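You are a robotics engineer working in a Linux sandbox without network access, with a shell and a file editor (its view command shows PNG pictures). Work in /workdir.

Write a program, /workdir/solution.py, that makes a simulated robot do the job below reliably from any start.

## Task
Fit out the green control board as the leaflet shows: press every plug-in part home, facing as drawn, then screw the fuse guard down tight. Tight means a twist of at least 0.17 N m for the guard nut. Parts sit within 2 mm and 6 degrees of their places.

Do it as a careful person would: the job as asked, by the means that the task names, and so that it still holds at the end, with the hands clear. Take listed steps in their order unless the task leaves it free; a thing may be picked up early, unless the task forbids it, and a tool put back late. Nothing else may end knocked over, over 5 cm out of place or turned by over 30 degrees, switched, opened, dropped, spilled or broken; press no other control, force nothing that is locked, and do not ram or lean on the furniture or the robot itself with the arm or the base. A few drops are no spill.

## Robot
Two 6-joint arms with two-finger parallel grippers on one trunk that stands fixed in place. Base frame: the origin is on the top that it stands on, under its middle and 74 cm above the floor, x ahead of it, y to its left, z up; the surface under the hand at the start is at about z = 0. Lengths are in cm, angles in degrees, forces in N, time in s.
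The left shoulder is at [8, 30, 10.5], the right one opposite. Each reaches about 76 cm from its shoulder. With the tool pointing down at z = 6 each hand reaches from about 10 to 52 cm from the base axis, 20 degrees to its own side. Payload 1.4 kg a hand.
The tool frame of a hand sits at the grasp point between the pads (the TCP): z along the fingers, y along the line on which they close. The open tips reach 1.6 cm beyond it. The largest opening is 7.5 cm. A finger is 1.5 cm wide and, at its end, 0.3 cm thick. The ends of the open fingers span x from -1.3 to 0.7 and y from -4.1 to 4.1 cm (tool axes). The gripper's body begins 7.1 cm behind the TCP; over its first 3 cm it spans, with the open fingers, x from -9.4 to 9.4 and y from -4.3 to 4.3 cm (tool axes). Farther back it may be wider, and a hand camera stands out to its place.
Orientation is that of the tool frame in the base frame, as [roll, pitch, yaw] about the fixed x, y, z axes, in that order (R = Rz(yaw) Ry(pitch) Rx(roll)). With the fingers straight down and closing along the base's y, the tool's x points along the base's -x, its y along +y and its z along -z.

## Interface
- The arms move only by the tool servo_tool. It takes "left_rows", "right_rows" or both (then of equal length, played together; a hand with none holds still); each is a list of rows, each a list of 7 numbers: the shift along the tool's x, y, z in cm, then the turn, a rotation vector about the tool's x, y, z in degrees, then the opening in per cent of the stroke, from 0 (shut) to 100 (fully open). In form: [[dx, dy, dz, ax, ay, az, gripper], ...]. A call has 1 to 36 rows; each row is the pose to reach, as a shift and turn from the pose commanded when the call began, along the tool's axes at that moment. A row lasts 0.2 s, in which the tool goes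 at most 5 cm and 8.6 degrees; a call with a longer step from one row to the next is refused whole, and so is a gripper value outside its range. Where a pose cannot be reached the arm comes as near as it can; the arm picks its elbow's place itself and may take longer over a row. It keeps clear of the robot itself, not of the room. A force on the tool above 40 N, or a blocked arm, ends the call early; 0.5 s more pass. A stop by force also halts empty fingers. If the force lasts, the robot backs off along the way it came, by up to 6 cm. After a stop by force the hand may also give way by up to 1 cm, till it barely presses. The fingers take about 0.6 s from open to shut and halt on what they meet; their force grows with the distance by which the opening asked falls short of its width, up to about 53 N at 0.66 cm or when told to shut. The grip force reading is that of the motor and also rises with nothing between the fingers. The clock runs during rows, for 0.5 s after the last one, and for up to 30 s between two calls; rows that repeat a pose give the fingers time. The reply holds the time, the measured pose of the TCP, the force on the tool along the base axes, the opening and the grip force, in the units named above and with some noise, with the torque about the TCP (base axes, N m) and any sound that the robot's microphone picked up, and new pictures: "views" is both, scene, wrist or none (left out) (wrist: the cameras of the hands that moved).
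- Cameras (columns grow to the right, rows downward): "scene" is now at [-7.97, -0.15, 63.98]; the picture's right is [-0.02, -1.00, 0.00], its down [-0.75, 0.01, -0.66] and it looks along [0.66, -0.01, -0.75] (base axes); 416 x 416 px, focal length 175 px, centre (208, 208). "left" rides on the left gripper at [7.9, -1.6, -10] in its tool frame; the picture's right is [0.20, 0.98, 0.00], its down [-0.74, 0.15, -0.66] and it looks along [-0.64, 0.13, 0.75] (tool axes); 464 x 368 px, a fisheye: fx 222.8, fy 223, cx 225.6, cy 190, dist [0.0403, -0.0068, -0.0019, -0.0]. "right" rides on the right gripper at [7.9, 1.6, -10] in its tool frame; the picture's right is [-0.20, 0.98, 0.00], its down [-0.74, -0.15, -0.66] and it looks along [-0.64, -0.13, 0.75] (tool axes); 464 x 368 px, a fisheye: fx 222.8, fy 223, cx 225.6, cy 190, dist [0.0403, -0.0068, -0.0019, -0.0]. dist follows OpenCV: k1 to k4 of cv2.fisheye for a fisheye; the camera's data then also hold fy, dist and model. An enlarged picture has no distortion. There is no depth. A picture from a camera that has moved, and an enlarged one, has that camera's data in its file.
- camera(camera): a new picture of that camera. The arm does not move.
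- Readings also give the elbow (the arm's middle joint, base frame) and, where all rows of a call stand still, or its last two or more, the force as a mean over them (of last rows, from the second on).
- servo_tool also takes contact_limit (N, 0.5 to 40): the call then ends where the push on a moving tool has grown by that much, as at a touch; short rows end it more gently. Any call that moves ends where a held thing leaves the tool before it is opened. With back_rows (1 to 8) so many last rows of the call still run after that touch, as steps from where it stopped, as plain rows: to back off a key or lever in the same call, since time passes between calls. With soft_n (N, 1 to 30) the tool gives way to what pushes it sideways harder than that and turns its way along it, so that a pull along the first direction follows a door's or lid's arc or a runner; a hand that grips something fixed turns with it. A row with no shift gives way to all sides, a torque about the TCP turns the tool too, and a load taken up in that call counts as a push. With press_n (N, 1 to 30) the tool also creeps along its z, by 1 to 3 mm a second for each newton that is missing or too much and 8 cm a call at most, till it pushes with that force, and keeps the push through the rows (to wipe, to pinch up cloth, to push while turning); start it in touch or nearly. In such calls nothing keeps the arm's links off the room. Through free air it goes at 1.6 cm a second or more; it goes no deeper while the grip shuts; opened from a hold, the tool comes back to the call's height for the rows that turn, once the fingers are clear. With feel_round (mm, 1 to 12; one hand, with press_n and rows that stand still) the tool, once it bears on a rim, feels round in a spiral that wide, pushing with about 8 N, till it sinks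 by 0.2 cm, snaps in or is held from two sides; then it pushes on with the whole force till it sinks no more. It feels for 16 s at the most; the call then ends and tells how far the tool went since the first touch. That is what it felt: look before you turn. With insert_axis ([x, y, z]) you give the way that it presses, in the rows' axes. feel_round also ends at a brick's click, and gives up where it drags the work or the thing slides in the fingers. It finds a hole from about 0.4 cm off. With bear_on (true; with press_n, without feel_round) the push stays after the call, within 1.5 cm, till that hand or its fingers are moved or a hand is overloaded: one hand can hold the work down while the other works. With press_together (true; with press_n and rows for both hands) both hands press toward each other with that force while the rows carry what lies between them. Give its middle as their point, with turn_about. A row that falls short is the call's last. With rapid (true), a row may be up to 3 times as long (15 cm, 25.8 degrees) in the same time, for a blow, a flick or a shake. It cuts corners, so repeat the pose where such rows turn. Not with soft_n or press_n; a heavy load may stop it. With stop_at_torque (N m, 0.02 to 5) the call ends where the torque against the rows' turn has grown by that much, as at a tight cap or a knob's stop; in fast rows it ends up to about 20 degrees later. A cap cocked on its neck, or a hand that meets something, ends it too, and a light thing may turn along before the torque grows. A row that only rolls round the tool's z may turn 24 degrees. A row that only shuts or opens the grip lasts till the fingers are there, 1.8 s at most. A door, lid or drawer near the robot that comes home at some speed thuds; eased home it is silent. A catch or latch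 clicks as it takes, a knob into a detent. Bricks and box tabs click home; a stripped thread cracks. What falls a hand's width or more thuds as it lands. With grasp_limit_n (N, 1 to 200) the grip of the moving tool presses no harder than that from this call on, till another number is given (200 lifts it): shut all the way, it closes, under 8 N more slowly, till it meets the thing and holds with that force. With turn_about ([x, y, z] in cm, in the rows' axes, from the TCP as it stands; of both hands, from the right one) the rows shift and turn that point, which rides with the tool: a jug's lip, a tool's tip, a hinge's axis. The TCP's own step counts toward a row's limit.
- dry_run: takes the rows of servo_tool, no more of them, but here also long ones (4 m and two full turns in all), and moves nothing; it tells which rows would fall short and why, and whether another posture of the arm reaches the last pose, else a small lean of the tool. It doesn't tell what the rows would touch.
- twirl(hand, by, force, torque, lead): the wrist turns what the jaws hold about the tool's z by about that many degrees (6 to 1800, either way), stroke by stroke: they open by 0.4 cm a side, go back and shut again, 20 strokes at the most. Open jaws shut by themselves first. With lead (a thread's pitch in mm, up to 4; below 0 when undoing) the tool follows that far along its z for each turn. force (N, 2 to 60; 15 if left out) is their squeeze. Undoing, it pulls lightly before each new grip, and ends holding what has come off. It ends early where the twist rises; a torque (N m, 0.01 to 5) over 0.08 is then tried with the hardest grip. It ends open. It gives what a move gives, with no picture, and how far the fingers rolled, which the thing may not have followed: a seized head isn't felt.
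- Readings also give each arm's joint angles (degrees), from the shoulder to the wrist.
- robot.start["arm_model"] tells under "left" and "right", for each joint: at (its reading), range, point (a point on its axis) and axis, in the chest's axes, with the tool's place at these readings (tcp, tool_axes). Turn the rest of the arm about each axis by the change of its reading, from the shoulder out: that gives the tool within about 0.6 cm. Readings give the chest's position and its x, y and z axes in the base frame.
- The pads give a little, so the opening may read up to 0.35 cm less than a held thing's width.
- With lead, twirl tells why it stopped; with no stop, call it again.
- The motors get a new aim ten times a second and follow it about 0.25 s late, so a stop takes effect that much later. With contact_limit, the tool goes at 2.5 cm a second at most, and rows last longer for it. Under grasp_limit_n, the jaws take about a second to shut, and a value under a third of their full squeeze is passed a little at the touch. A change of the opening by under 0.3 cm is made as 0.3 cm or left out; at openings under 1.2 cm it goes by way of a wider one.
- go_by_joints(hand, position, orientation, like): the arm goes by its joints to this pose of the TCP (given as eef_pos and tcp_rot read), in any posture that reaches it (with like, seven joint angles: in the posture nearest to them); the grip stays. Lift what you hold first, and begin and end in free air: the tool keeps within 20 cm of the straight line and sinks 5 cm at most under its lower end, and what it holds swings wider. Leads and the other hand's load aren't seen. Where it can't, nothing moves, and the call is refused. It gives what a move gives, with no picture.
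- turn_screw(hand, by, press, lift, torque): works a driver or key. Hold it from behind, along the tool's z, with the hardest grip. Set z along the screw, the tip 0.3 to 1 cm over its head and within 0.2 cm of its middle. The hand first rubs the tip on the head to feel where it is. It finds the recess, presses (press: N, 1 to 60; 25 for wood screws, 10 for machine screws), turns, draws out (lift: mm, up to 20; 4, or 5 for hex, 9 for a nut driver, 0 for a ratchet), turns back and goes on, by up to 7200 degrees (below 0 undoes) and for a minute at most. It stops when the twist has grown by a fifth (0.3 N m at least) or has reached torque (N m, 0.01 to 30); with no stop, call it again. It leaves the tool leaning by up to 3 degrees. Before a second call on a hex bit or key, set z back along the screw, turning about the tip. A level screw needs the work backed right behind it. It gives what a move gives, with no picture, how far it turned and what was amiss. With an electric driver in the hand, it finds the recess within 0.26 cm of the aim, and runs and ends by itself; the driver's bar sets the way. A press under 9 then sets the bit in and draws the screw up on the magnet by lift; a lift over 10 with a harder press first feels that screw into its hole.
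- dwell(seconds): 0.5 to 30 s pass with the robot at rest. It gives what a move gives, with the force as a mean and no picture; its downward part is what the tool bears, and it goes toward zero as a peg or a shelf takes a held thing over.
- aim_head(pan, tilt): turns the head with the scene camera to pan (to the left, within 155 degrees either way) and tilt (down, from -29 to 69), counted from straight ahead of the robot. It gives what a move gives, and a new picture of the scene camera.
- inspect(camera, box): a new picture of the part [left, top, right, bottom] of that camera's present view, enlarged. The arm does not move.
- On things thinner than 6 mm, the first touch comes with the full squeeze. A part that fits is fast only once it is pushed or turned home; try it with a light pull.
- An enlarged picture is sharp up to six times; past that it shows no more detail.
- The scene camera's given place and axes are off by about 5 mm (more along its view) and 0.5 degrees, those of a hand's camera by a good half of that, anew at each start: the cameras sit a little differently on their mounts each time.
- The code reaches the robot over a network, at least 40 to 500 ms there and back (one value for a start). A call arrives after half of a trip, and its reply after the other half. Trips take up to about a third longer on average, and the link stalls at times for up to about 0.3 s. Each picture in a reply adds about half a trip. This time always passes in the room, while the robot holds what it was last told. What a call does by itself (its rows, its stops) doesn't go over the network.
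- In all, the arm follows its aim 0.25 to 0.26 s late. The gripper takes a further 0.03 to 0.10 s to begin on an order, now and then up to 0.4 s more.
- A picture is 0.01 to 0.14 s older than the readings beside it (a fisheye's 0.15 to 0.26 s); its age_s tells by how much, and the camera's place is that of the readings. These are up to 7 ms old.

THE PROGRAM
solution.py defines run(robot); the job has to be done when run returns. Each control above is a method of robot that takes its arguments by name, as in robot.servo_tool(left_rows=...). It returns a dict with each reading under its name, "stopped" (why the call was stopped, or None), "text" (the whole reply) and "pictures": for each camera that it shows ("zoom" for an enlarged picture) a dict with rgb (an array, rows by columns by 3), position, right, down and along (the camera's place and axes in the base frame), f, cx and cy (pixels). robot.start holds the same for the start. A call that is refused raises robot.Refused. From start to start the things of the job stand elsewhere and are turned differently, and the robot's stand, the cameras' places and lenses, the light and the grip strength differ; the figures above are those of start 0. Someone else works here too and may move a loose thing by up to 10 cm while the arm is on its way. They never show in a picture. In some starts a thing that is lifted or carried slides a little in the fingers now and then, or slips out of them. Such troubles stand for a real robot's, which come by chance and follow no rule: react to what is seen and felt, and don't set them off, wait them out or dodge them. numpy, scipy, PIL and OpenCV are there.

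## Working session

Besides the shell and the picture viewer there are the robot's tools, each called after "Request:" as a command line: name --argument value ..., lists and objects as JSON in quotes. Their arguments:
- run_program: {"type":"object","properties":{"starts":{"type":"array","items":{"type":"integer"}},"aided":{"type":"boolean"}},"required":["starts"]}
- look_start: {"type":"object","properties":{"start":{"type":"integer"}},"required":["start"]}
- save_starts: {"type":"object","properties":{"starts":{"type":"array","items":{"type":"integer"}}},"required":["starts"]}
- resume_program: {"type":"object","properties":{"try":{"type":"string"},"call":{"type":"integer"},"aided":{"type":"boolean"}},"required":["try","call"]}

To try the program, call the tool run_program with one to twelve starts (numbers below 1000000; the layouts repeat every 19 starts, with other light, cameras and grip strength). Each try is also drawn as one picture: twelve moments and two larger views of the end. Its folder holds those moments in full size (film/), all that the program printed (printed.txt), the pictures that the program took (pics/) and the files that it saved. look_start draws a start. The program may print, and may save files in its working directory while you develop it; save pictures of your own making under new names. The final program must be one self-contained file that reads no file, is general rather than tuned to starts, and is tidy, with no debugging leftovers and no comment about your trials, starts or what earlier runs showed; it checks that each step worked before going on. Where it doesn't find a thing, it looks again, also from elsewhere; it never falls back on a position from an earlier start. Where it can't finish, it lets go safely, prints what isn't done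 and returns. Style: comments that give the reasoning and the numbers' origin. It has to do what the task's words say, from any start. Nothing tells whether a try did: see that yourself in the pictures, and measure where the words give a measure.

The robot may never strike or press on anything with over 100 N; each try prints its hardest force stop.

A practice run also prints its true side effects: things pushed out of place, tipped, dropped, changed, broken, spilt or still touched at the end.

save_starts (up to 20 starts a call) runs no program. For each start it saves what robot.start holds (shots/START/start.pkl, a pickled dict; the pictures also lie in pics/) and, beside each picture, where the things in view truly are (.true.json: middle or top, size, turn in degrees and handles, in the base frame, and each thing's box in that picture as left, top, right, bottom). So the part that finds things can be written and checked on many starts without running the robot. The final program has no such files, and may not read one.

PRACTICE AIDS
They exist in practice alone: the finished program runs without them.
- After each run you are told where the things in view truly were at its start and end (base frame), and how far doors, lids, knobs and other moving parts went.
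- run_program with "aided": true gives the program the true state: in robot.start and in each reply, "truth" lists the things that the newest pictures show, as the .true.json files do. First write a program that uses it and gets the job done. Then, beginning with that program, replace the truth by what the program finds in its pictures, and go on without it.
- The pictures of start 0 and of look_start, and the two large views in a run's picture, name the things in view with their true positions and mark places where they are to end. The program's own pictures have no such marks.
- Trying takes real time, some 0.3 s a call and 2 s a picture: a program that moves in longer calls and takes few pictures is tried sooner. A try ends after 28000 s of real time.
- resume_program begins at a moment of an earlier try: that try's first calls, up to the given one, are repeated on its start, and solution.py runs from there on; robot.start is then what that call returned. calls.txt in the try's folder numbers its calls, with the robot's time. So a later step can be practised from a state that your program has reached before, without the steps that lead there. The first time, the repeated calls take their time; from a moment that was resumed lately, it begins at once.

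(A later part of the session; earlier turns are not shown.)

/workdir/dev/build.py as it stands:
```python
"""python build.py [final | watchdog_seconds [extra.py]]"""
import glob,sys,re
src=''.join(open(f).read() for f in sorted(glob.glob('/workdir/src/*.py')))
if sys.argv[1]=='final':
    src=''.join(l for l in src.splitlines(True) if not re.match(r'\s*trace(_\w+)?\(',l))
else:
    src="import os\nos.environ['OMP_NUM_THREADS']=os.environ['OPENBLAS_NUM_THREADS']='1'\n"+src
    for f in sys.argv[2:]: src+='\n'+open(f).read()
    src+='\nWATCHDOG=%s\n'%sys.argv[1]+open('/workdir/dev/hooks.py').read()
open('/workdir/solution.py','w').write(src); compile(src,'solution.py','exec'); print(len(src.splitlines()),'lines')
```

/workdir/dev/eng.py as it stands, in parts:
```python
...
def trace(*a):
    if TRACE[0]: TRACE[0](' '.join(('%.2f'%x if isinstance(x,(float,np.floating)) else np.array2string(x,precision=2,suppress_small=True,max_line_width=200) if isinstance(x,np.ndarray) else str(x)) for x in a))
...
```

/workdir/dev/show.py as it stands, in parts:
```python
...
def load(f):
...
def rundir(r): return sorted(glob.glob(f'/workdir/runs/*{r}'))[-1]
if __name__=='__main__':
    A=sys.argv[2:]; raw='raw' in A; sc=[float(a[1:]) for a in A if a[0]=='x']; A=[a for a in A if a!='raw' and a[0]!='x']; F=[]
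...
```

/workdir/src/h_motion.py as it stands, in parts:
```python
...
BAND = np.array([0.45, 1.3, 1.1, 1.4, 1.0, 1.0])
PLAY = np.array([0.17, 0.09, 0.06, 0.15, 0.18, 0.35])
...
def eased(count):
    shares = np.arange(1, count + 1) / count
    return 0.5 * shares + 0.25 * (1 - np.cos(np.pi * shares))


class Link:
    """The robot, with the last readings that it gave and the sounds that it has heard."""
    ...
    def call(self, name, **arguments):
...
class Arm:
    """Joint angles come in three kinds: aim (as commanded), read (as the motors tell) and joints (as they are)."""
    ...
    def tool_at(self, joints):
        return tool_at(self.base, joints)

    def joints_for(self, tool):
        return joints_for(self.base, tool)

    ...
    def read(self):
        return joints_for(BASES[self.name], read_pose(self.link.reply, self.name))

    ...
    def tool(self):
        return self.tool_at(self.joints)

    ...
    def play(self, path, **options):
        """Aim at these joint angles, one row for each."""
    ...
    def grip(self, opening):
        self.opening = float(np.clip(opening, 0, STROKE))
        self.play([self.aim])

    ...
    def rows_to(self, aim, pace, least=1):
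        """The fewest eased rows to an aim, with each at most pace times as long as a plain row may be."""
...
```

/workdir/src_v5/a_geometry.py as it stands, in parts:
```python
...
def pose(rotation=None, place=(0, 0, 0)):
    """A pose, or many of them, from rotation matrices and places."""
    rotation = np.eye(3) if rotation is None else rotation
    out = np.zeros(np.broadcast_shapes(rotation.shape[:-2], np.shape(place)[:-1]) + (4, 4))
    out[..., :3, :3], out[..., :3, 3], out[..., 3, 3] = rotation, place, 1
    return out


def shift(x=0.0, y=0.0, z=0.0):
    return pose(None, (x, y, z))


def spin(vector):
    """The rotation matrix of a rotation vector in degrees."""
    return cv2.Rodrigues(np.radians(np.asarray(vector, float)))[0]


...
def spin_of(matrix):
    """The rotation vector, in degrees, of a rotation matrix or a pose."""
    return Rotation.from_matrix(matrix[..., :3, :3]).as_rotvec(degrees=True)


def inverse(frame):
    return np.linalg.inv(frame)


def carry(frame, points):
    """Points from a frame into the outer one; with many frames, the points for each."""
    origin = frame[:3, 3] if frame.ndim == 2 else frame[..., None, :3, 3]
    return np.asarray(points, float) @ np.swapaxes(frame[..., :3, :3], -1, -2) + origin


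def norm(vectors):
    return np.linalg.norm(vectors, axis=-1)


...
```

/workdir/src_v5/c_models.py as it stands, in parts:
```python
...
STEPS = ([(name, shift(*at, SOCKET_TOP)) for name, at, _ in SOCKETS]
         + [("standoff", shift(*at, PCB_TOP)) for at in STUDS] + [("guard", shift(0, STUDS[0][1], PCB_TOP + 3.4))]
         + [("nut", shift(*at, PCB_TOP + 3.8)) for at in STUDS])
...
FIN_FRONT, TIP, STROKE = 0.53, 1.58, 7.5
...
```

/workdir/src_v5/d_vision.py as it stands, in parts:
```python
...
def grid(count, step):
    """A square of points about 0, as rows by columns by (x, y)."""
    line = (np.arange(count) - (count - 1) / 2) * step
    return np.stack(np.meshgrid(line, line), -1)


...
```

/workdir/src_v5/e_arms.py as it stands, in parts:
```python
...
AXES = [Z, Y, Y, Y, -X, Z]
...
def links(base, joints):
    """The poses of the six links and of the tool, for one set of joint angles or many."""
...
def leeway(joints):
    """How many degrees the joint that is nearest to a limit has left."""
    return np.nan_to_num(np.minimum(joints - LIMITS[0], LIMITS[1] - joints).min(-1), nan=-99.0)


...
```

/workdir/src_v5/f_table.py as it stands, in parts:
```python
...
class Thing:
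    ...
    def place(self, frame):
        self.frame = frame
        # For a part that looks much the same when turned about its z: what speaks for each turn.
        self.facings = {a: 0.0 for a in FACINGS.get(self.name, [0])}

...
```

View /workdir/tmp/a.png

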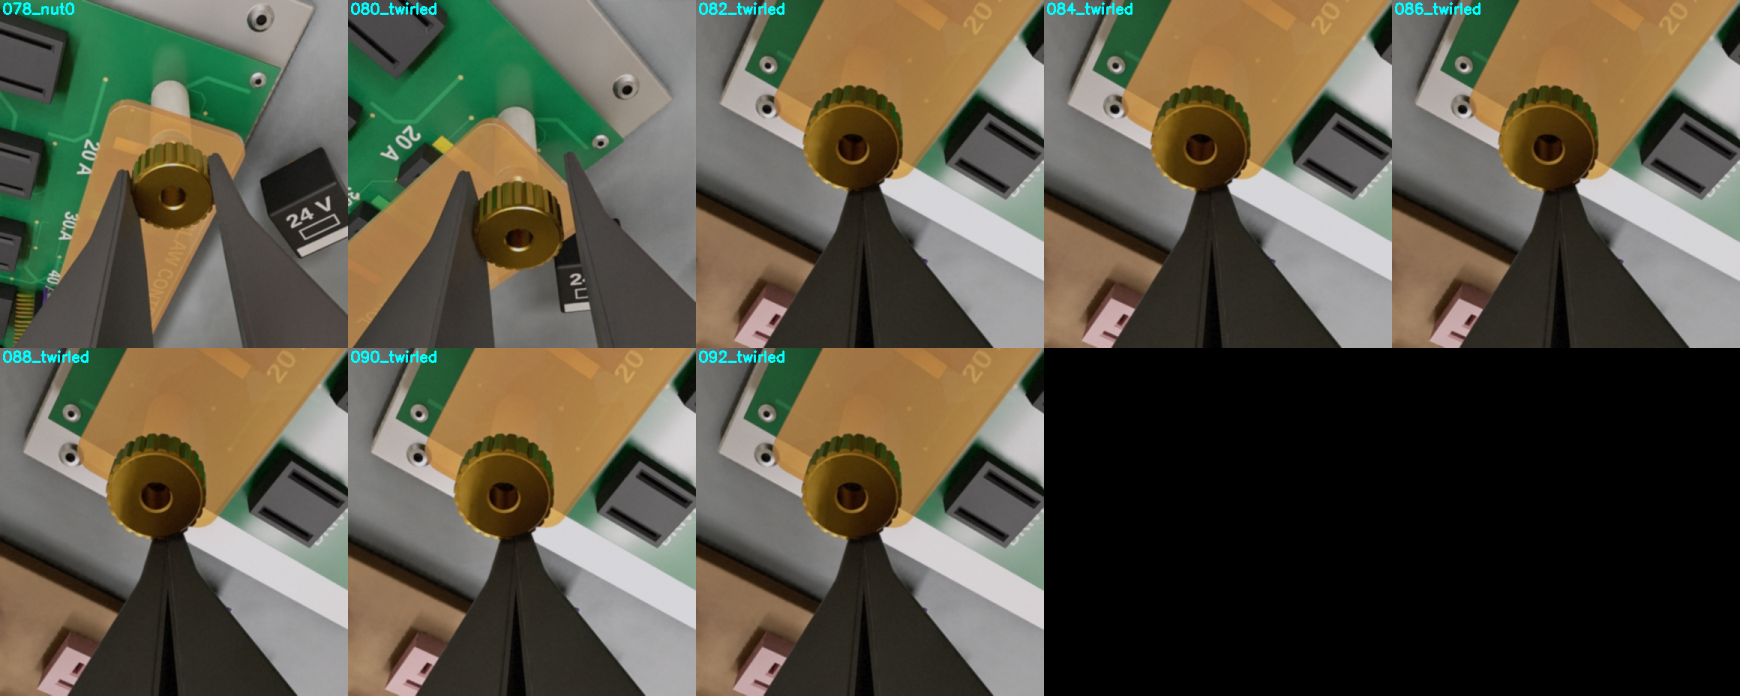

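```bash
cd /workdir; ./L 018_start24 calibration | tail -1; cat > /tmp/q.py <<'EOF'
from show import *
D=rundir('018_start24')
def recs(D):
    out=[]
    with open(D+'/rec.pkl','rb') as f:
        for _ in range(100000):
            try: out.append(pickle.load(f))
            except EOFError: break
    return out
E=[];
for k in (21,22,24,27):
    E+=[d['felt']-d['aim'] for kind,d in recs(rundir(f'018_start{k}')) if kind=='play' and d['known']]
E=np.array(E); print(len(E),np.median(E,0),1.48*np.median(np.abs(E-np.median(E,0)),0),np.percentile(np.abs(E),95,axis=0))
d=load(glob.glob(D+'/d/0077*')[0]); p=d['views'][0].picture
P=[x for kind,x in recs(D) if kind=='play']
i=[n for n,x in enumerate(P) if np.allclose(x['aim'],p['aim'])][0]
print(p['aim'],p['read'],P[i+1]['aim'],P[i+1]['read'])
pickle.dump(dict(tool=p['tool'],camera=d['views'][0].camera,aim0=p['aim'],read0=p['read'],aim=P[i+1]['aim'],board=d['frame'],grey=pickle.load(open(glob.glob(D+'/d/0077*')[0],'rb'))['views'][0]['grey']),open('/workdir/tmp/nut.pkl','wb'))
EOF
cd dev; PYTHONPATH=. python /tmp/q.py; sed -n 226,231p ../runs/018_start24/calls.txt
```

```text
  84 c61 calibration 1.22 [-0.16 -0.11 -0.07] [ 0.38  0.28 -0.65  2.23 -0.24 -0.85] [-0.17 -0.14  0.23  5.19 -0.41  2.71]
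226 392.8 s servo_tool
227 395.8 s servo_tool
228 396.0 s inspect
229 397.6 s servo_tool
230 481.2 s twirl
231 481.4 s inspectTraceback (most recent call last):
  File "/tmp/q.py", line 1, in <module>
    from show import *
  File "/workdir/dev/show.py", line 2, in <module>
    from eng import *
  File "/workdir/dev/eng.py", line 6, in <module>
    for _f in sorted(glob.glob('/workdir/src/*.py')): exec(compile(open(_f).read(),_f,'exec'),globals())
                                                      ~~~~^^^^^^^^^^^^^^^^^^^^^^^^^^^^^^^^^^^^^^^^^^^^^^
  File "/workdir/src/a_geometry.py", line 5, in <module>
    import cv2
ModuleNotFoundError: No module named 'cv2'
```

```bash
cd /workdir/dev; PYTHONPATH=.:$PYTHONPATH python /tmp/q.py; W=220 ../L 018_start24 | grep -E '^ *(8[89]|12[0-9]|13[0-9]) c' | grep -v candidate | tail -22| cut -c1-200
```

```text
617 [-0.013 -0.376 -0.224  0.227 -0.196 -0.116] [0.515 1.078 0.824 2.277 1.263 0.892] [1.647 2.054 1.602 5.866 2.431 2.111]
[41.782 33.601 61.505 82.468  0.75  98.232] [41.297 31.57  59.821 83.805  0.466 97.662] [40.892 33.592 61.368 82.662  0.649 97.666] [40.995 31.534 59.899 83.763  0.474 97.56 ]
  88 c73   #26 head sup 0.77
  88 c73 rack 0.81 [38.19 18.65 -0.68]
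  88 c73 tray 0.67 [ 31.14 -38.4   -0.5 ]
  88 c73   #27 survey
  88 c73 survey board [31.9 -8.6  3. ] rack [37.7 18.5  1. ] tray [ 30.8 -38.1   1.1] guard [ 34.4 -38.4   2.3] processor [21.9 -8.5  2.2] arming plug [17.6 18.4  1. ] radio [53.  27.7  1.2] nut [ 26.
  88 c73 STEP standoff 0
  88 c73 go right 2 [29.03  4.56 99.32 91.48  2.06  9.2 ]
 122 c76 KEY right hand out of reach, approached as far as the arm can row 3 (row 3: the arm can't take that pose from this posture; short by 4.5 cm and 7.0 degrees)
 122 c76 TROUBLE the right arm stopped: right hand out of reach, approached as far as the arm can
 122 c76 STEP standoff 1
 127 c79 go right 1 [  0. -40.  85.  10.   0.   0.]
 135 c83 KEY right hand out of reach, approached as far as the arm can row 1 (row 1: joint 6 at its end (1 is at the shoulder); short by 1.2 cm and 7.0 degrees)
 135 c83 TROUBLE the right arm stopped: right hand out of reach, approached as far as the arm can
 135 c83 STEP standoff 2
 135 c83 go right 1 [  0. -40.  85.  10.   0.   0.]
```

```bash
cd /workdir; cat > tmp/x6.py <<'EOF'
import pickle
def run(robot):
    robot.start.setdefault('pictures',{})
    S=pickle.load(open('/workdir/tmp/nut.pkl','rb')); s0=pickle.load(open('/workdir/shots/5/start.pkl','rb'))
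    link=Link(robot); now=link.reply; link.reply={**now,'pictures':s0['pictures']}
    arm=Arm(link,'right'); arm.offsets=np.array([-0.17,-0.14,0.23,5.19,-0.41,2.71]); arm.mount=inverse(S['tool'])@S['camera']; arm.grey=S['grey']
    j=S['read0']+arm.offsets-PLAY*np.clip((S['aim0']-S['read0'])/(.85*BAND),-1,1)
    arm.base=arm.base+S['tool'][:3,3]-arm.tool_at(j)[:3,3]; arm.aim=S['aim']; arm.opening=0
    t=arm.tool[:3,3]; place=min([S['board']@seat for _,seat in STEPS[-2:]],key=lambda p:norm(p[:3,3]-t)); nut=place[:3,3]
    last=[None]
    def truth(tag):
        r=link.call('inspect',camera='right',box=[180,130,290,240]); T=r.get('truth'); T=T['things'] if isinstance(T,dict) else T
        n=min([x for x in T if 'nut' in x['name']],key=lambda x:norm(np.array(x['centre'])-nut),default=None)
        trace(tag,'TRUTH',n and {k:v for k,v in n.items() if k not in('box','size','name')})
        return n
    def tell(tag,goal=None):
        trace(tag,'lag',arm.aim-arm.read,'F',arm.force,'M',np.array(link.reply['right_moment']),'w',arm.width,link.reply['right_finger_force'],'q6 %.1f'%arm.read[5],*(['off',carry(inverse(goal),arm.tool[:3,3]),'%.1f'%spin_of(inverse(goal)@arm.tool)[2]] if goal is not None else []))
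    def tools(angles,height):
        return np.array([pose(spin(-a*Z)@spin(180*Y),nut+(height+.55+TIP)*Z)@shift(x=.25) for a in angles])
    A=np.arange(-360,361,4.); Q=arm.joints_for(tools(A,.3)); ok=leeway(Q-arm.offsets)>4
    a0=np.degrees(np.arctan2(arm.tool[1,0],-arm.tool[0,0])); i=np.abs(A-a0).argmin(); trace('a0',a0,Q[i],arm.joints,ok[i])
    lo=hi=i
    for _ in range(100):
        if ok[lo-1]: lo-=1
        if ok[hi+1]: hi+=1
    lo,hi=A[lo],A[hi]; trace('range',lo,hi,Q[A==lo][0],Q[A==hi][0],Q[(A>=lo)&(A<=hi)].max(0))
    def roll(a,b,h,**o):
        n=int(abs(b-a)/14)+2; path=arm.joints_for(tools(a+(b-a)*np.r_[0,eased(n)],h))
        way=np.tanh(np.gradient(path,axis=0)/.15); aims=path-arm.offsets+way*(.9*BAND+arm.gear_play)
        arm.play([*arm.rows_to(aims[0],1.5),*aims[1:],aims[-1]],rapid=True,**o); return tools([b],h)[0]
    def shut(n):
        arm.opening=0; arm.play([arm.aim],grasp_limit_n=n)
    n0=truth('start'); tell('start'); h=.48; at=a0
    for k in range(14):
        arm.grip(3.8); g=roll(at,lo,h); tell('back',g)
        shut(8); tell('shut',g); g=roll(lo,hi,h); tell('fwd',g); at=hi
        n1=truth('stroke'); h=max(n1['centre'][2]-n0['centre'][2]+h,0); d=(n0['yaw']-n1['yaw'])%360; n0=n1; trace('turned',d,'of',hi-lo)
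        if d<.3*(hi-lo): break
    mid=(lo+hi)/2
    for N in (8,14):
        arm.grip(3.8); g=roll(at,mid-30,h); shut(N); g=roll(mid-30,mid+10,h); at=mid+10; tell('clutch%d'%N,g); truth('clutch')
    arm.grip(3.8); g=roll(at,mid,h); shut(200); tell('full',g)
    for k in range(12):
        aim=arm.joints_for(tools([mid+k+1],h)[0])-arm.offsets; aim[5]+=1
        arm.play([aim,aim]); tell('step%d'%(k+1),tools([mid],h)[0]); 
        if k%2: truth('step')
    arm.grip(3.8); truth('end')
EOF
python dev/build.py 1500 tmp/x6.py
```

```text
2469 lines
```

Request:
resume_program --try "018_start24" --call 229 --aided true

```text
start 24: the program ran to its end; ended at 451 s after 39 calls; force stops 0; side effects: none; picture: runs/019_start24/film.png
truly, at the start (base frame, cm): white standoff middle [22.6, -32.4, 1.7], turned -104.0 degrees; fuse guard middle [34.2, -38.2, 2.3], turned -94.0 degrees; yellow fuse middle [48.3, -12.3, 0.5], turned -82.0 degrees; green fuse middle [31.7, 20.7, 1.8], turned 160.0 degrees; orange fuse middle [42.2, 14.6, 1.6], turned -128.0 degrees; blue fuse middle [17.7, 11.2, 0.5], turned -82.0 degrees; driver module middle [16.9, -2.2, 1.4], turned -146.0 degrees; driver module middle [31.2, 7.4, 1.3], turned -3.0 degrees; driver module middle [34.6, -12.0, 2.4], turned 6.0 degrees; cube relay middle [43.3, -1.9, 1.7], turned 54.0 degrees; cube relay middle [48.3, 4.5, 1.7], turned -177.0 degrees; processor module middle [21.8, -8.5, 1.8], turned 21.0 degrees; radio module middle [52.6, 27.8, 1.1], turned 50.0 degrees; arming plug middle [17.3, 18.4, 0.7], turned -20.0 degrees; guard nut middle [44.0, -42.0, 0.8], turned -164.0 degrees; guard nut middle [26.8, -25.4, 0.8], turned 17.0 degrees
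truly, at the end (base frame, cm): white standoff middle [36.7, 0.3, 3.1], turned -36.0 degrees; fuse guard middle [36.7, -8.6, 5.0], turned 90.0 degrees; yellow fuse middle [48.3, -12.3, 0.5], turned -82.0 degrees; green fuse middle [31.7, 20.7, 1.8], turned 160.0 degrees; orange fuse middle [42.2, 14.6, 1.6], turned -128.0 degrees; blue fuse middle [17.7, 11.2, 0.5], turned -82.0 degrees; driver module middle [16.9, -2.2, 1.4], turned -146.0 degrees; driver module middle [31.2, 7.4, 1.3], turned -3.0 degrees; driver module middle [34.6, -12.0, 2.4], turned 6.0 degrees; cube relay middle [43.3, -1.9, 1.7], turned 54.0 degrees; cube relay middle [48.3, 4.5, 1.7], turned -177.0 degrees; processor module middle [21.8, -8.5, 1.8], turned 21.0 degrees; radio module middle [52.6, 27.8, 1.1], turned 50.0 degrees; arming plug middle [17.3, 18.4, 0.7], turned -20.0 degrees; guard nut middle [36.7, 0.3, 6.5], turned 32.0 degrees; module board middle [37.2, 18.5, 1.1], turned -91.0 degrees
```

```bash
cd /workdir; W=260 ./L 019_start24 | cut -c1-260
```

```text
   0 c0 a0 59.36 [ 41.08  30.73  61.64  87.63  -0.   101.08] [ 40.89  31.32  60.02  89.13   0.03 100.24] True
   0 c0 range -160.00 72.00 [  52.12   29.59   63.37   87.03    0.   -107.88] [ 41.45  28.72  64.7   86.58  -0.   113.45] [ 52.4   45.44  64.7   97.12   0.   113.45]
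 398 c1 start TRUTH {'centre': [44.0, -42.0, 0.8], 'yaw': -164.0, 'tilt': 0, 'foot_top_z': [0.0, 1.5]}
 398 c1 start lag [-0.11  2.04  1.52 -1.13  0.18  0.1 ] F [ 0.2 -0.4  7. ] M [-0.1   0.01 -0.01] w 2.18 50.50 q6 97.6
 404 c3 back lag [-0.3  -2.23  1.25 -1.72  0.23 -1.41] F [2.3 2.6 0.4] M [-0.03  0.04 -0.05] w 3.76 0.00 q6 -110.4 off [0.07 0.2  0.6 ] 0.6
 406 c4 shut lag [-0.32 -1.8   0.51 -0.78  0.15 -0.72] F [ 1.6  1.7 -0.9] M [-0.05  0.05 -0.02] w 2.24 10.50 q6 -111.1 off [0.06 0.03 0.64] -0.2
 411 c5 fwd lag [ 0.39 -1.9   0.55 -0.58  0.23  1.54] F [ 1.3  1.2 -0.1] M [ 0.01 -0.1   0.05] w 2.24 10.60 q6 110.4 off [-0.06  0.07  0.72] -0.6
 411 c6 stroke TRUTH {'centre': [44.0, -42.0, 0.8], 'yaw': -164.0, 'tilt': 0, 'foot_top_z': [0.0, 1.5]}
 411 c6 turned 0.00 of 232.00
 421 c10 clutch8 lag [-0.42 -1.8   0.21 -0.69  0.05  1.65] F [ 0.6 -0.8 -0.3] M [0.04 0.   0.05] w 2.24 10.60 q6 8.4 off [ 0.13 -0.09  0.81] -0.8
 421 c11 clutch TRUTH {'centre': [44.0, -42.0, 0.8], 'yaw': -164.0, 'tilt': 0, 'foot_top_z': [0.0, 1.5]}
 428 c15 clutch14 lag [-0.54 -1.8   0.01 -0.54  0.37  1.43] F [1.1 1.1 0.2] M [ 0.07 -0.02  0.03] w 2.24 14.10 q6 8.7 off [ 0.14 -0.1   0.9 ] -0.7
 428 c16 clutch TRUTH {'centre': [44.0, -42.0, 0.8], 'yaw': -164.0, 'tilt': 0, 'foot_top_z': [0.0, 1.5]}
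 433 c19 full lag [ 0.38  0.42 -1.49  1.35 -0.07 -0.63] F [-0.6 -2.5  0.7] M [ 0.11  0.   -0.03] w 2.18 50.40 q6 -0.9 off [-0.09  0.02  0.52] -0.4
 434 c20 step1 lag [-0.03 -0.25 -0.73  0.8   0.05  1.19] F [ 0.6 -0.8  1. ] M [0.12 0.08 0.03] w 2.18 50.00 q6 0.4 off [-0.08 -0.02  0.53] 0.4
 435 c21 step2 lag [ 0.05 -0.23 -0.68  0.84  0.01  1.47] F [2.1 0.1 0. ] M [0.19 0.   0.04] w 2.18 50.10 q6 1.1 off [-0.12 -0.1   0.51] 1.2
 435 c22 step TRUTH {'centre': [36.7, 0.3, 6.5], 'yaw': 42.0, 'tilt': 0, 'foot_top_z': [5.7, 7.2]}
 437 c23 step3 lag [-0.01 -0.32 -0.51  0.76  0.11  1.22] F [2.2 1.1 0.1] M [0.17 0.06 0.04] w 2.18 49.70 q6 2.2 off [-0.15 -0.05  0.5 ] 2.4
 438 c24 step4 lag [-0.04 -0.29 -0.58  0.71  0.19  1.29] F [ 0.4 -1.6 -0.2] M [0.2  0.   0.06] w 2.18 49.70 q6 3.1 off [-0.1  -0.05  0.5 ] 3.3
 438 c25 step TRUTH {'centre': [36.7, 0.3, 6.5], 'yaw': 40.0, 'tilt': 0, 'foot_top_z': [5.7, 7.2]}
 440 c26 step5 lag [-0.06 -0.41 -0.43  0.59  0.15  1.37] F [-0.3 -2.2 -0.1] M [ 0.27 -0.02  0.04] w 2.18 50.10 q6 3.9 off [-0.09 -0.02  0.52] 4.2
 441 c27 step6 lag [-0.03 -0.47 -0.25  0.58  0.13  1.51] F [ 1.6 -0.4  0.6] M [0.15 0.   0.03] w 2.18 49.60 q6 4.7 off [-0.15 -0.05  0.5 ] 5.1
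 441 c28 step TRUTH {'centre': [36.7, 0.3, 6.5], 'yaw': 38.0, 'tilt': 0, 'foot_top_z': [5.7, 7.2]}
 442 c29 step7 lag [-0.   -0.48 -0.24  0.59  0.15  1.14] F [ 1.3 -0.1 -0.3] M [0.3  0.03 0.03] w 2.18 49.90 q6 6.0 off [-0.16 -0.05  0.5 ] 6.5
 444 c30 step8 lag [-0.04 -0.49 -0.22  0.59  0.21  1.3 ] F [ 2.5 -0.8 -0.4] M [ 0.18 -0.03  0.07] w 2.18 49.60 q6 6.7 off [-0.16 -0.04  0.5 ] 7.3
 444 c31 step TRUTH {'centre': [36.7, 0.3, 6.5], 'yaw': 36.0, 'tilt': 0, 'foot_top_z': [5.7, 7.2]}
 445 c32 step9 lag [-0.06 -0.46 -0.27  0.63  0.18  1.49] F [2.  0.4 0.2] M [0.22 0.01 0.05] w 2.18 49.90 q6 7.4 off [-0.16 -0.02  0.5 ] 8.1
 446 c33 step10 lag [-0.03 -0.6  -0.03  0.45  0.17  1.22] F [ 0.7 -0.2 -1.1] M [ 0.33 -0.02  0.05] w 2.18 49.60 q6 8.6 off [-0.17 -0.02  0.5 ] 9.4
 446 c34 step TRUTH {'centre': [36.7, 0.3, 6.5], 'yaw': 34.0, 'tilt': 0, 'foot_top_z': [5.7, 7.2]}
 448 c35 step11 lag [-0.08 -0.59 -0.05  0.46  0.24  1.37] F [ 2.1 -0.5 -0.7] M [ 0.25 -0.01  0.09] w 2.18 49.60 q6 9.4 off [-0.16  0.    0.5 ] 10.2
 449 c36 step12 lag [-0.06 -0.57 -0.09  0.49  0.22  1.4 ] F [ 1.2 -1.2  0.5] M [ 0.27 -0.04  0.07] w 2.18 50.10 q6 10.3 off [-0.17 -0.02  0.51] 11.2
 449 c37 step TRUTH {'centre': [44.0, -42.0, 0.8], 'yaw': -164.0, 'tilt': 0, 'foot_top_z': [0.0, 1.5]}
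 451 c39 end TRUTH {'centre': [44.0, -42.0, 0.8], 'yaw': -164.0, 'tilt': 0, 'foot_top_z': [0.0, 1.5]}
 451 c39 END real 435.29 cpu 1.50
```

```bash
cd /workdir/dev; cat > r1.py <<'EOF'
from show import *
def recs(D):
    out=[]
    with open(D+'/rec.pkl','rb') as f:
        for _ in range(100000):
            try: out.append(pickle.load(f))
            except EOFError: break
    return out
def levers(q):
    """gravity levers (m): torque per unit weight of wrist+hand and of the elbow"""
    fr=links(np.zeros(3),q); hand=carry(fr[6],[-3.5,0,-11.]); elbow=fr[2][:3,3]; fore=fr[3][:3,3]
    return np.array([[f[:3,:3]@a@np.cross(p-f[:3,3],-Z)/100*(i<n) for i,(f,a) in enumerate(zip(fr,AXES))] for p,n in((hand,6),(fore,3),(elbow,2))])
if __name__=='__main__':
    R={D:recs(D) for D in sorted(glob.glob('/workdir/runs/018*'))}
    P=[d for D in R for k,d in R[D] if k=='play' and d['known']]
    lag=np.array([d['aim']-d['read'] for d in P]); felt=np.array([d['felt']-d['read'] for d in P])
    import matplotlib; matplotlib.use('Agg'); import matplotlib.pyplot as plt
    fig,ax=plt.subplots(3,6,figsize=(20,10))
    for j in range(6): ax[0,j].plot(lag[:,j],felt[:,j],'.',ms=3); ax[0,j].grid(); ax[0,j].set_xlim(-6,6); ax[0,j].set_ylim(-6,6)
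    for n,D in enumerate(R):
      for h,m in(('left','o'),('right','x')):
        U=[d for k,d in R[D] if k=='run' and not d['force'] and d['hand']==h and not d['run_in']]
        if not U: continue
        L=np.array([levers(d['read']) for d in U]); lg=np.array([d['aim']-d['read'] for d in U]); w=np.array([d['way'] for d in U])
        for j in range(6):
            ax[1,j].scatter(L[:,0,j]+(np.random.rand(len(U))*.1 if j==0 else 0),lg[:,j],c='C%d'%n,marker=m,s=14); ax[1,j].grid(True)
            ax[2,j].scatter(np.array([d['read'][j] for d in U]),lg[:,j],c='C%d'%n,marker=m,s=14); ax[2,j].grid(True)
    plt.tight_layout(); plt.savefig('/workdir/tmp/a.png',dpi=85)
EOF
python r1.py
```

```text
Traceback (most recent call last):
  File "/workdir/dev/r1.py", line 17, in <module>
    import matplotlib; matplotlib.use('Agg'); import matplotlib.pyplot as plt
    ^^^^^^^^^^^^^^^^^
ModuleNotFoundError: No module named 'matplotlib'
```

View /workdir/tmp/a.png

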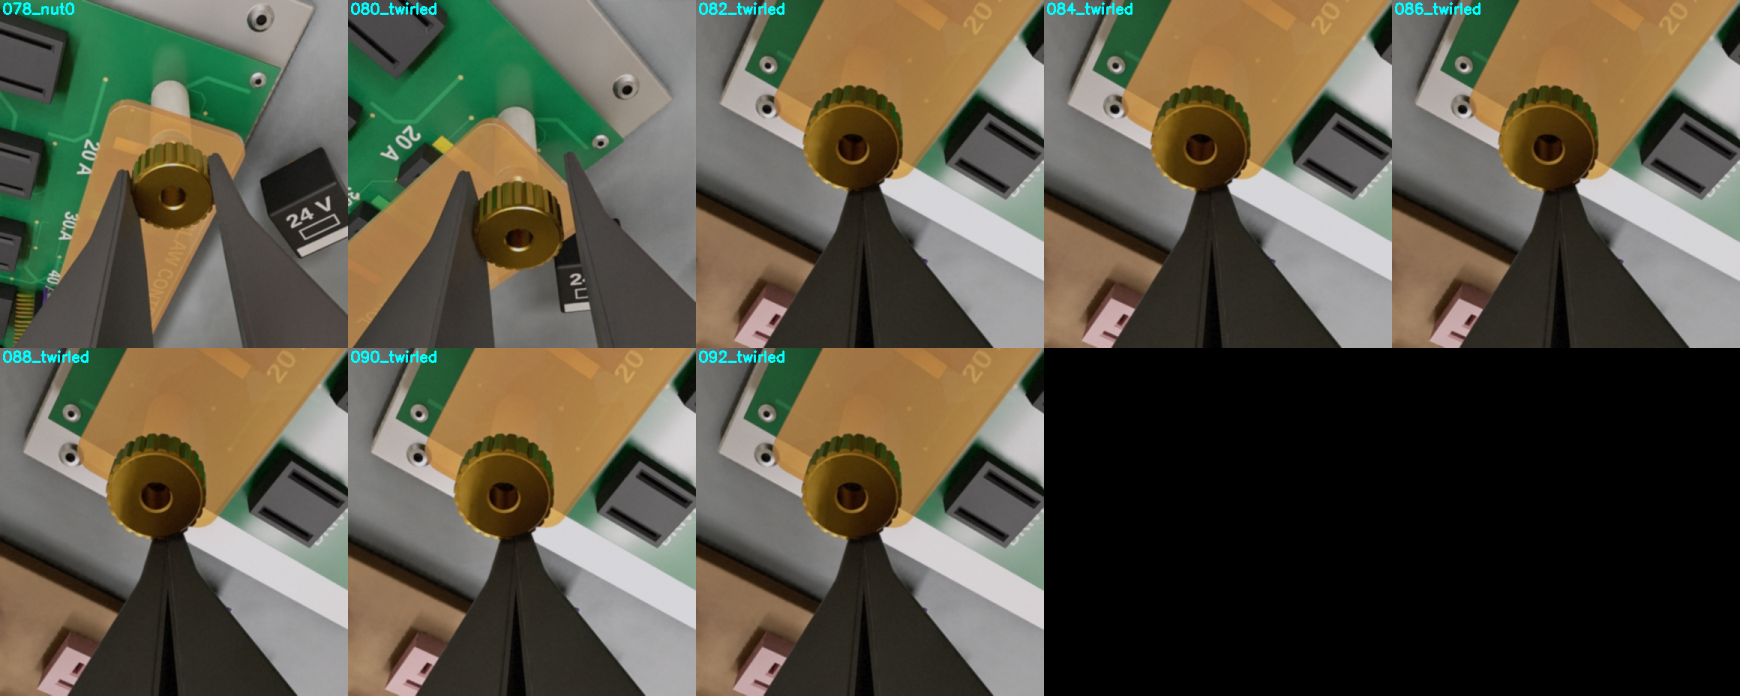

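```bash
cd /workdir/dev; cat > plot.py <<'EOF'
import cv2,numpy as np
COL=[(200,60,0),(0,130,255),(0,160,0),(0,0,220),(180,0,180),(120,120,0),(0,0,0),(130,130,130)]
def scatter(x,y,c=0,title='',lim=None,W=290,H=270):
    x,y=np.asarray(x,float),np.asarray(y,float); im=np.full((H,W,3),255,np.uint8)
    x0,x1,y0,y1=lim or (x.min(),x.max(),y.min(),y.max()); x1+=1e-6; y1+=1e-6
    U=lambda a:int(30+(a-x0)/(x1-x0)*(W-40)); V=lambda b:int(H-22-(b-y0)/(y1-y0)*(H-42))
    def ticks(a,b):
        s=10**np.floor(np.log10((b-a)/2)); s*=1 if (b-a)/s<7 else 2 if (b-a)/s<14 else 5; return np.arange(np.ceil(a/s),b/s)*s
    for t in ticks(x0,x1): cv2.line(im,(U(t),18),(U(t),H-20),(225,)*3); cv2.putText(im,'%g'%round(t,4),(U(t)-10,H-6),0,.35,(0,0,0))
    for t in ticks(y0,y1): cv2.line(im,(28,V(t)),(W-8,V(t)),(225,)*3); cv2.putText(im,'%g'%round(t,4),(0,V(t)+4),0,.35,(0,0,0))
    for a,b,k in zip(x,y,np.broadcast_to(c,x.shape)): cv2.circle(im,(U(a),V(b)),2,COL[int(k)%8],-1)
    cv2.putText(im,title,(30,13),0,.45,(0,0,0)); return im
def save(rows): cv2.imwrite('/workdir/tmp/a.png',np.vstack([np.hstack(r) for r in rows]))
EOF
python - <<'EOF'
s=open('r1.py').read(); i=s.index("    import matplotlib")
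s=s[:i]+'''    from plot import *
    U=[(n*2+(d['hand']=='right'),d) for n,D in enumerate(R) for k,d in R[D] if k=='run' and not d['force'] and not d['run_in']]
    c=np.array([n for n,d in U]); U=[d for n,d in U]; L=np.array([levers(d['read']) for d in U]); lg=np.array([d['aim']-d['read'] for d in U])
    save([[scatter(lag[:,j],felt[:,j],0,'felt vs lag %d'%(j+1),(-6,6,-6,6)) for j in range(6)],[scatter(L[:,0,j]+(np.random.rand(len(U))*.1 if j==0 else 0),lg[:,j],c,'lag vs lever') for j in range(6)]])
'''
open('r1.py','w').write(s)
EOF
python r1.py
```

```text
(no output)
```

View /workdir/tmp/a.png

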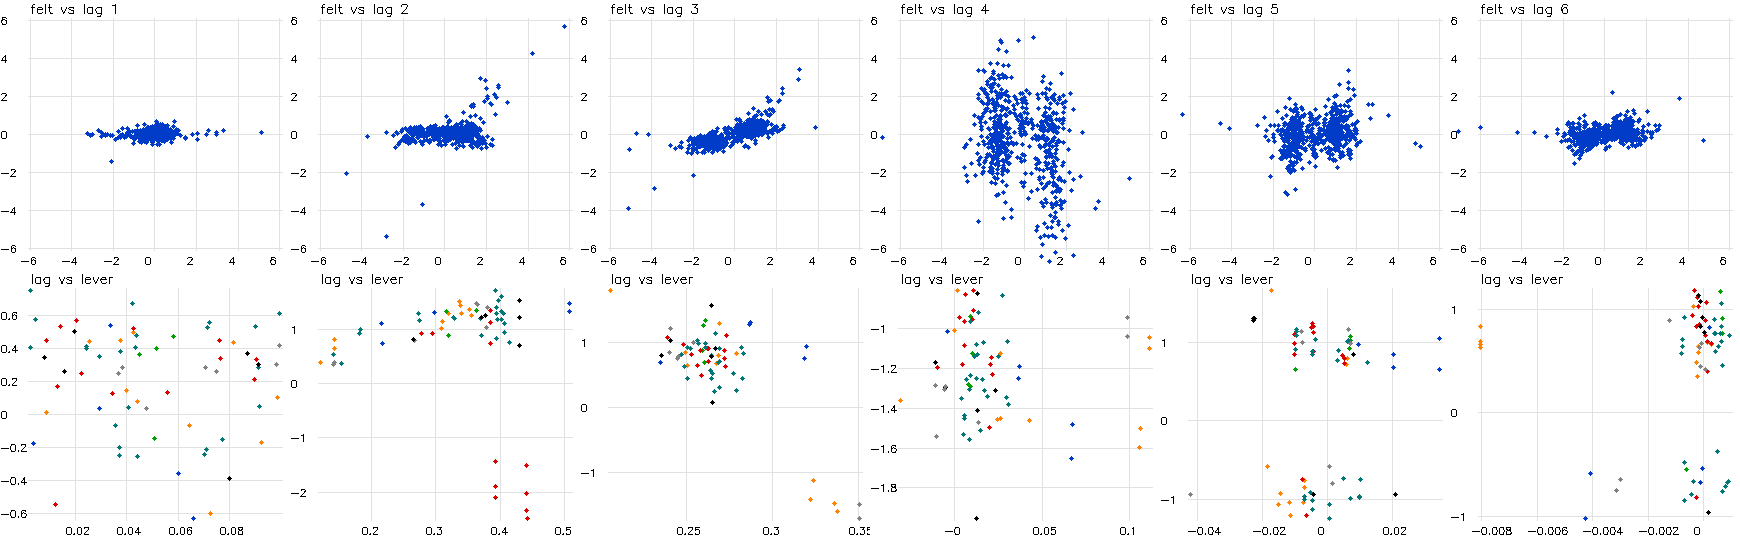

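```bash
cd /workdir/dev; sed -n 73,88p ../runs/018_start24/calls.txt | tr '\n' ';'; cat > /tmp/q.py <<'EOF'
from r1 import *
P=[d for k,d in recs(rundir('018_start24')) if k=='play']
for i,d in enumerate(P[:40]):
    if i>18: print(i,d['hand'],d['known'],d['n'],d['aim'].round(1),(d['aim']-d['read']).round(1))
# friction fit on final stops of eased moves
X={j:[] for j in range(6)}
for D in sorted(glob.glob('/workdir/runs/018*')):
    for k,d in recs(D):
        if k=='run' and not d['force']:
            L=levers(d['read'])
            for j in range(6): X[j].append((d['way'][j],L[0,j],(d['aim']-d['read'])[j]))
for j in range(6):
    w,l,y=np.array(X[j]).T; A=np.c_[w,w*np.abs(l),l] if j in(1,2,3) else w[:,None]; c=np.linalg.lstsq(A,y,rcond=None)[0]; print(j,len(y),(w>0).mean(),c,(A@c-y).std(),(0.9*BAND[j]*w-y).std(),np.sqrt(((0.9*BAND[j]*w-y)**2).mean()))
EOF
PYTHONPATH=.:$PYTHONPATH python /tmp/q.py; cd ..; for k in 21 22; do W=220 ./L 018_start$k 'STEP|TROUBLE|KEY|astray|tap|ends|seated \[|arrived|shut' | cut -c1-190; done
```

```text
73 92.2 s inspect;74 118.2 s go_by_joints;75 120.7 s servo_tool;76 122.5 s servo_tool;77 123.7 s servo_tool;78 124.8 s servo_tool;79 127.4 s servo_tool;80 128.5 s go_by_joints;81 131.1 s servo_tool;82 133.7 s servo_tool;83 134.7 s servo_tool;84 137.8 s go_by_joints;85 140.4 s servo_tool;86 141.6 s aim_head;87 142.0 s inspect;88 142.4 s inspect;19 right True 6 [  0.1 -40.7  84.6   5.6   0.4  -2.7] [-1.3  0.6 -1.5 -1.4  1.8  1.6]
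20 right True 10 [ 43.2 -64.6 134.8  56.9  -5.4 102.1] [-0.3 -0.4  0.7  1.8  0.6  0.2]
21 right True 10 [ 68.2   3.6  76.2  90.6 -24.    8.1] [ 0.6  0.9 -1.3  1.4 -1.1 -1.1]
22 right True 7 [ 45.2 -19.8  97.7  77.    3.3 -96. ] [-0.6 -1.2  1.  -1.5  1.2 -1.6]
23 right True 11 [  0.1 -40.1  84.4   5.5   0.5  -2.7] [-1.7 -0.1 -1.2 -1.8 -0.1  1.9]
24 right True 11 [-12.3 -33.1 124.2  68.6  48.6  43.2] [-0.4  0.3  0.8  1.5  1.1  1.1]
25 right True 5 [ 56.5 -27.7 105.4  70.7 -17.5  72.4] [ 0.1  0.8 -1.4  1.4 -1.7  0.7]
26 right True 9 [  0.2 -39.9  84.8   4.8   0.4  -2.7] [-1.7 -0.7  0.3 -2.6  2.  -0.1]
27 right True 4 [  1.9 -67.1  84.5   7.2  -1.2  -2.8] [-178.1  -45.2   -4.1   98.1   -0.6 -182.5]
28 right True 12 [29.2  4.7 99.1 86.3  2.5  6.5] [-132.3   41.     8.9  190.    21.2  173.7]
29 right False 2 [ 161.5  -36.2   90.2 -103.7  -18.8 -167.2] [-1.4  0.   0.  -0.3  0.5 -0.6]
30 right False 1 [ 161.5  -36.2   90.2 -103.7  -18.8 -167.2] [-0.4  0.1 -0.1 -0.4  0.7 -0.8]
31 right False 9 [ 179.8  -32.5   96.5 -115.1   -6.5 -179.5] [358.2   0.7   0.4  -2.4  -0.1  -0.5]
32 right True 9 [-118.9  -35.4   92.3  -73.5   -4.1 -120.2] [ 0.5 -0.4 -0.9  2.8 -0.9  0.9]
33 right True 9 [-59.4 -37.6  88.5 -34.3  -1.9 -61.5] [-0.5 -0.2 -1.4  2.3 -0.4  1.9]
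34 right True 9 [  0.2 -39.9  84.8   4.8   0.4  -2.7] [55.6 -2.4 -5.1 40.6  2.6 60.7]
35 right True 9 [  0.2 -39.9  84.8   4.8   0.4  -2.7] [ 0.5 -0.8 -1.   1.6  1.   1.1]
36 right True 3 [-25.4 -28.7  64.8  33.7  21.1  -0.9] [-0.4  0.  -1.   1.9  1.4  0.5]
37 right True 10 [ -3.2 -26.8 120.7  82.2  11.7  52.1] [ 0.8  0.3  0.7  1.6 -0.9  1.2]
38 right True 11 [  0.2 -39.9  84.8   4.8   0.4  -2.7] [-0.4  0.3 -1.3 -1.3 -0.5 -0.6]
39 right True 10 [ 37.2 -28.4 116.7  78.2   9.3 -45.4] [ 0.5  0.8  0.4  1.8  0.9 -0.9]
0 93 0.7311827956989247 [0.332] 0.21887765829275554 0.23230218806513603 0.23236709224418944
1 93 0.9247311827956989 [ 0.319  3.139 -0.782] 0.24869284008743875 0.3770761696598908 0.4046049545062742
2 93 0.9139784946236559 [ 1.606 -1.576 -1.218] 0.2822122134231513 0.3069728096276224 0.3389671130412093
3 93 0.0 [1.215 1.677 0.798] 0.23761621340135985 0.23898723218146245 0.23989290876332053
4 93 0.5376344086021505 [0.981] 0.19044354226771742 0.2061632781267356 0.2078022961020709
5 93 0.6989247311827957 [0.744] 0.1856348878078369 0.24536121033821992 0.24617651586322642
  58 c44 astray right [ 2.45  0.    0.25  1.97 -2.34  0.9 ]
  78 c61 astray right [-2.3   0.57  0.51  1.42  2.04 -3.4 ]
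  84 c75 STEP arming plug 0
 135 c87 KEY left hand out of reach, approached as far as the arm can row 12 (row 12: the arm would meet the other arm; short by 0.3 cm and 0.0 degrees)
 135 c87 TROUBLE the left arm stopped: left hand out of reach, approached as far as the arm can
 135 c87 STEP arming plug 1
 143 c91 astray left [ 21.23  -4.66  12.28  -7.65 -14.34 -17.26]
 189 c116 arrived [ 0.01 -0.06  0.05] 0.34 [-1.2 -0.7  1. ]
 190 c117 shut 1.67 1.77
 210 c129 arrived [0.04 0.14 0.04] 0.33 [-0.2  1.2  1.5]
 212 c130 shut 2.51 2.60
 218 c134 astray right [-2.49 -1.01 -0.04  1.58 -0.61  0.31]
 256 c160 TROUBLE the arming plug doesn't come to lie well in a hand
 256 c160 STEP arming plug 2
 305 c188 arrived [-0.05  0.08 -0.09] 0.18 [0.1 0.2 1.2]
 306 c189 shut 2.48 2.60
 322 c200 arrived [-0.06 -0.05 -0.03] 0.34 [-1.8 -2.1  0.1]
 324 c201 shut 1.30 1.40
 330 c205 astray left [-1.75 -0.58  0.04 -1.95  2.66  2.56]
 343 c212 tap [-0.02 -0.04  0.94] [-0.06  0.03 -0.18] F [ 0.5 -0.8 10.5]
 360 c213 KEY the right tool went since the first touch [-0.04, 0.15, -0.43]
 361 c214 KEY heard snap
 366 c218 seated [ 0.03 -0.    0.25] [ 0.29 -1.34 -0.11]
 366 c218 STEP radio 0
 388 c233 arrived [0.33 0.25 0.19] 1.12 [ 1.8 -0.3 -0.2]
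 388 c233 TROUBLE the fingers don't get round the radio
 388 c233 STEP radio 1
 394 c236 KEY right hand out of reach, approached as far as the arm can row 8 (row 8: the arm can't take that pose from this posture; short by 1.0 cm and 2.0 degrees)
 394 c236 TROUBLE the right arm stopped: right hand out of reach, approached as far as the arm can
 394 c236 STEP radio 2
 438 c262 arrived [0.32 0.13 0.16] 0.77 [0.4 0.3 0.5]
 438 c262 TROUBLE the fingers don't get round the radio
 445 c266 astray right [-2.58 -0.   -0.63 -0.8   1.04  2.63]
 446 c277 STEP processor 0
 550 c322 KEY left hand out of reach, approached as far as the arm can row 11 (row 11: the arm can't take that pose from this posture; short by 1.5 cm and 2.0 degrees)
 550 c322 TROUBLE the left arm stopped: left hand out of reach, approached as far as the arm can
 550 c322 STEP processor 1
 584 c341 astray left [ 3.29 -0.56 -0.66 -1.1  -2.42 -0.49]
 614 c357 astray right [-2.59 -0.47  2.01 -1.81  0.74  1.84]
 654 c380 astray left [-2.71 -1.03  0.78 -2.23  3.54  0.94]
 702 c404 astray left [-1.87 -0.5  -1.06  0.2   1.    0.85]
 711 c408 astray right [-1.64  0.61 -0.31 -0.55 -0.12  1.27]
 730 c420 TROUBLE the processor doesn't come to lie well in a hand
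 730 c420 STEP processor 2
 733 c421 astray right [-3.09 -0.19  1.22 -1.47  1.14  2.45]
 780 c447 KEY left hand out of reach, approached as far as the arm can row 3 (row 3: the arm can't take that pose from this posture; short by 3.2 cm and 7.0 degrees)
 780 c447 TROUBLE the left arm stopped: left hand out of reach, approached as far as the arm can
  74 c72 STEP standoff 0
 122 c85 arrived [-0.09  0.15 -0.12] 0.33 [0.  0.6 0.5]
 123 c86 shut 1.18 1.31
 141 c96 tap [0.07 0.1  3.72] [ 0.21  0.03 -0.2 ] F [ 0.3 -1.7  1.4]
 147 c100 seated [-0.01  0.03 -0.14] [ 0.39 -0.41  0.43]
 147 c100 STEP standoff 0
 171 c113 arrived [ 0.03 -0.1   0.1 ] 0.19 [ 0.2 -1.3  0.9]
 172 c114 shut 1.20 1.30
 189 c123 tap [-0.11 -0.03  3.75] [-0.31  0.36 -0.03] F [3.3 1.7 1.1]
 197 c129 seated [0.03 0.05 0.01] [ 1.24  0.45 -0.15]
 197 c129 STEP guard 0
 217 c144 arrived [ 0.1  -0.04  0.06] 0.35 [ 1.5 -0.4  0.6]
 218 c145 shut 4.07 4.20
 236 c157 tap [-0.09  0.1   0.15] [-0.07 -0.06  0.08] F [3.4 2.  0.6]
 238 c160 ends [-0.07 -0.05]
 243 c165 seated [-0.02  0.01  0.06] [-0.43  0.29 -0.03]
 243 c165 STEP nut 0
 250 c171 TROUBLE no way is found to hold the nut
 250 c171 STEP nut 1
 255 c172 astray right [-1.63 -0.46 -0.45 -1.71 -0.06  1.81]
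 279 c188 TROUBLE no way is found to hold the nut
 279 c188 STEP nut 2
 308 c205 TROUBLE no way is found to hold the nut
 315 c218 STEP nut 0
 348 c228 arrived [-0.01  0.01  0.02] 0.34 [-0.7  0.   1.1]
 349 c229 shut 2.17 2.25
 364 c238 tap [-0.05  0.12  0.5 ] [ 0.41  0.3  -0.51] F [ 0.  -0.7  6.4]
 393 c241 KEY fingers rolled 3.0
 393 c241 KEY strokes 3
 466 c243 KEY fingers rolled 43.0
 466 c243 KEY strokes 2
 470 c247 seated [ 0.01 -0.    0.13] [-2.83 -0.7  -0.03]
 475 c250 KEY heard thud
```

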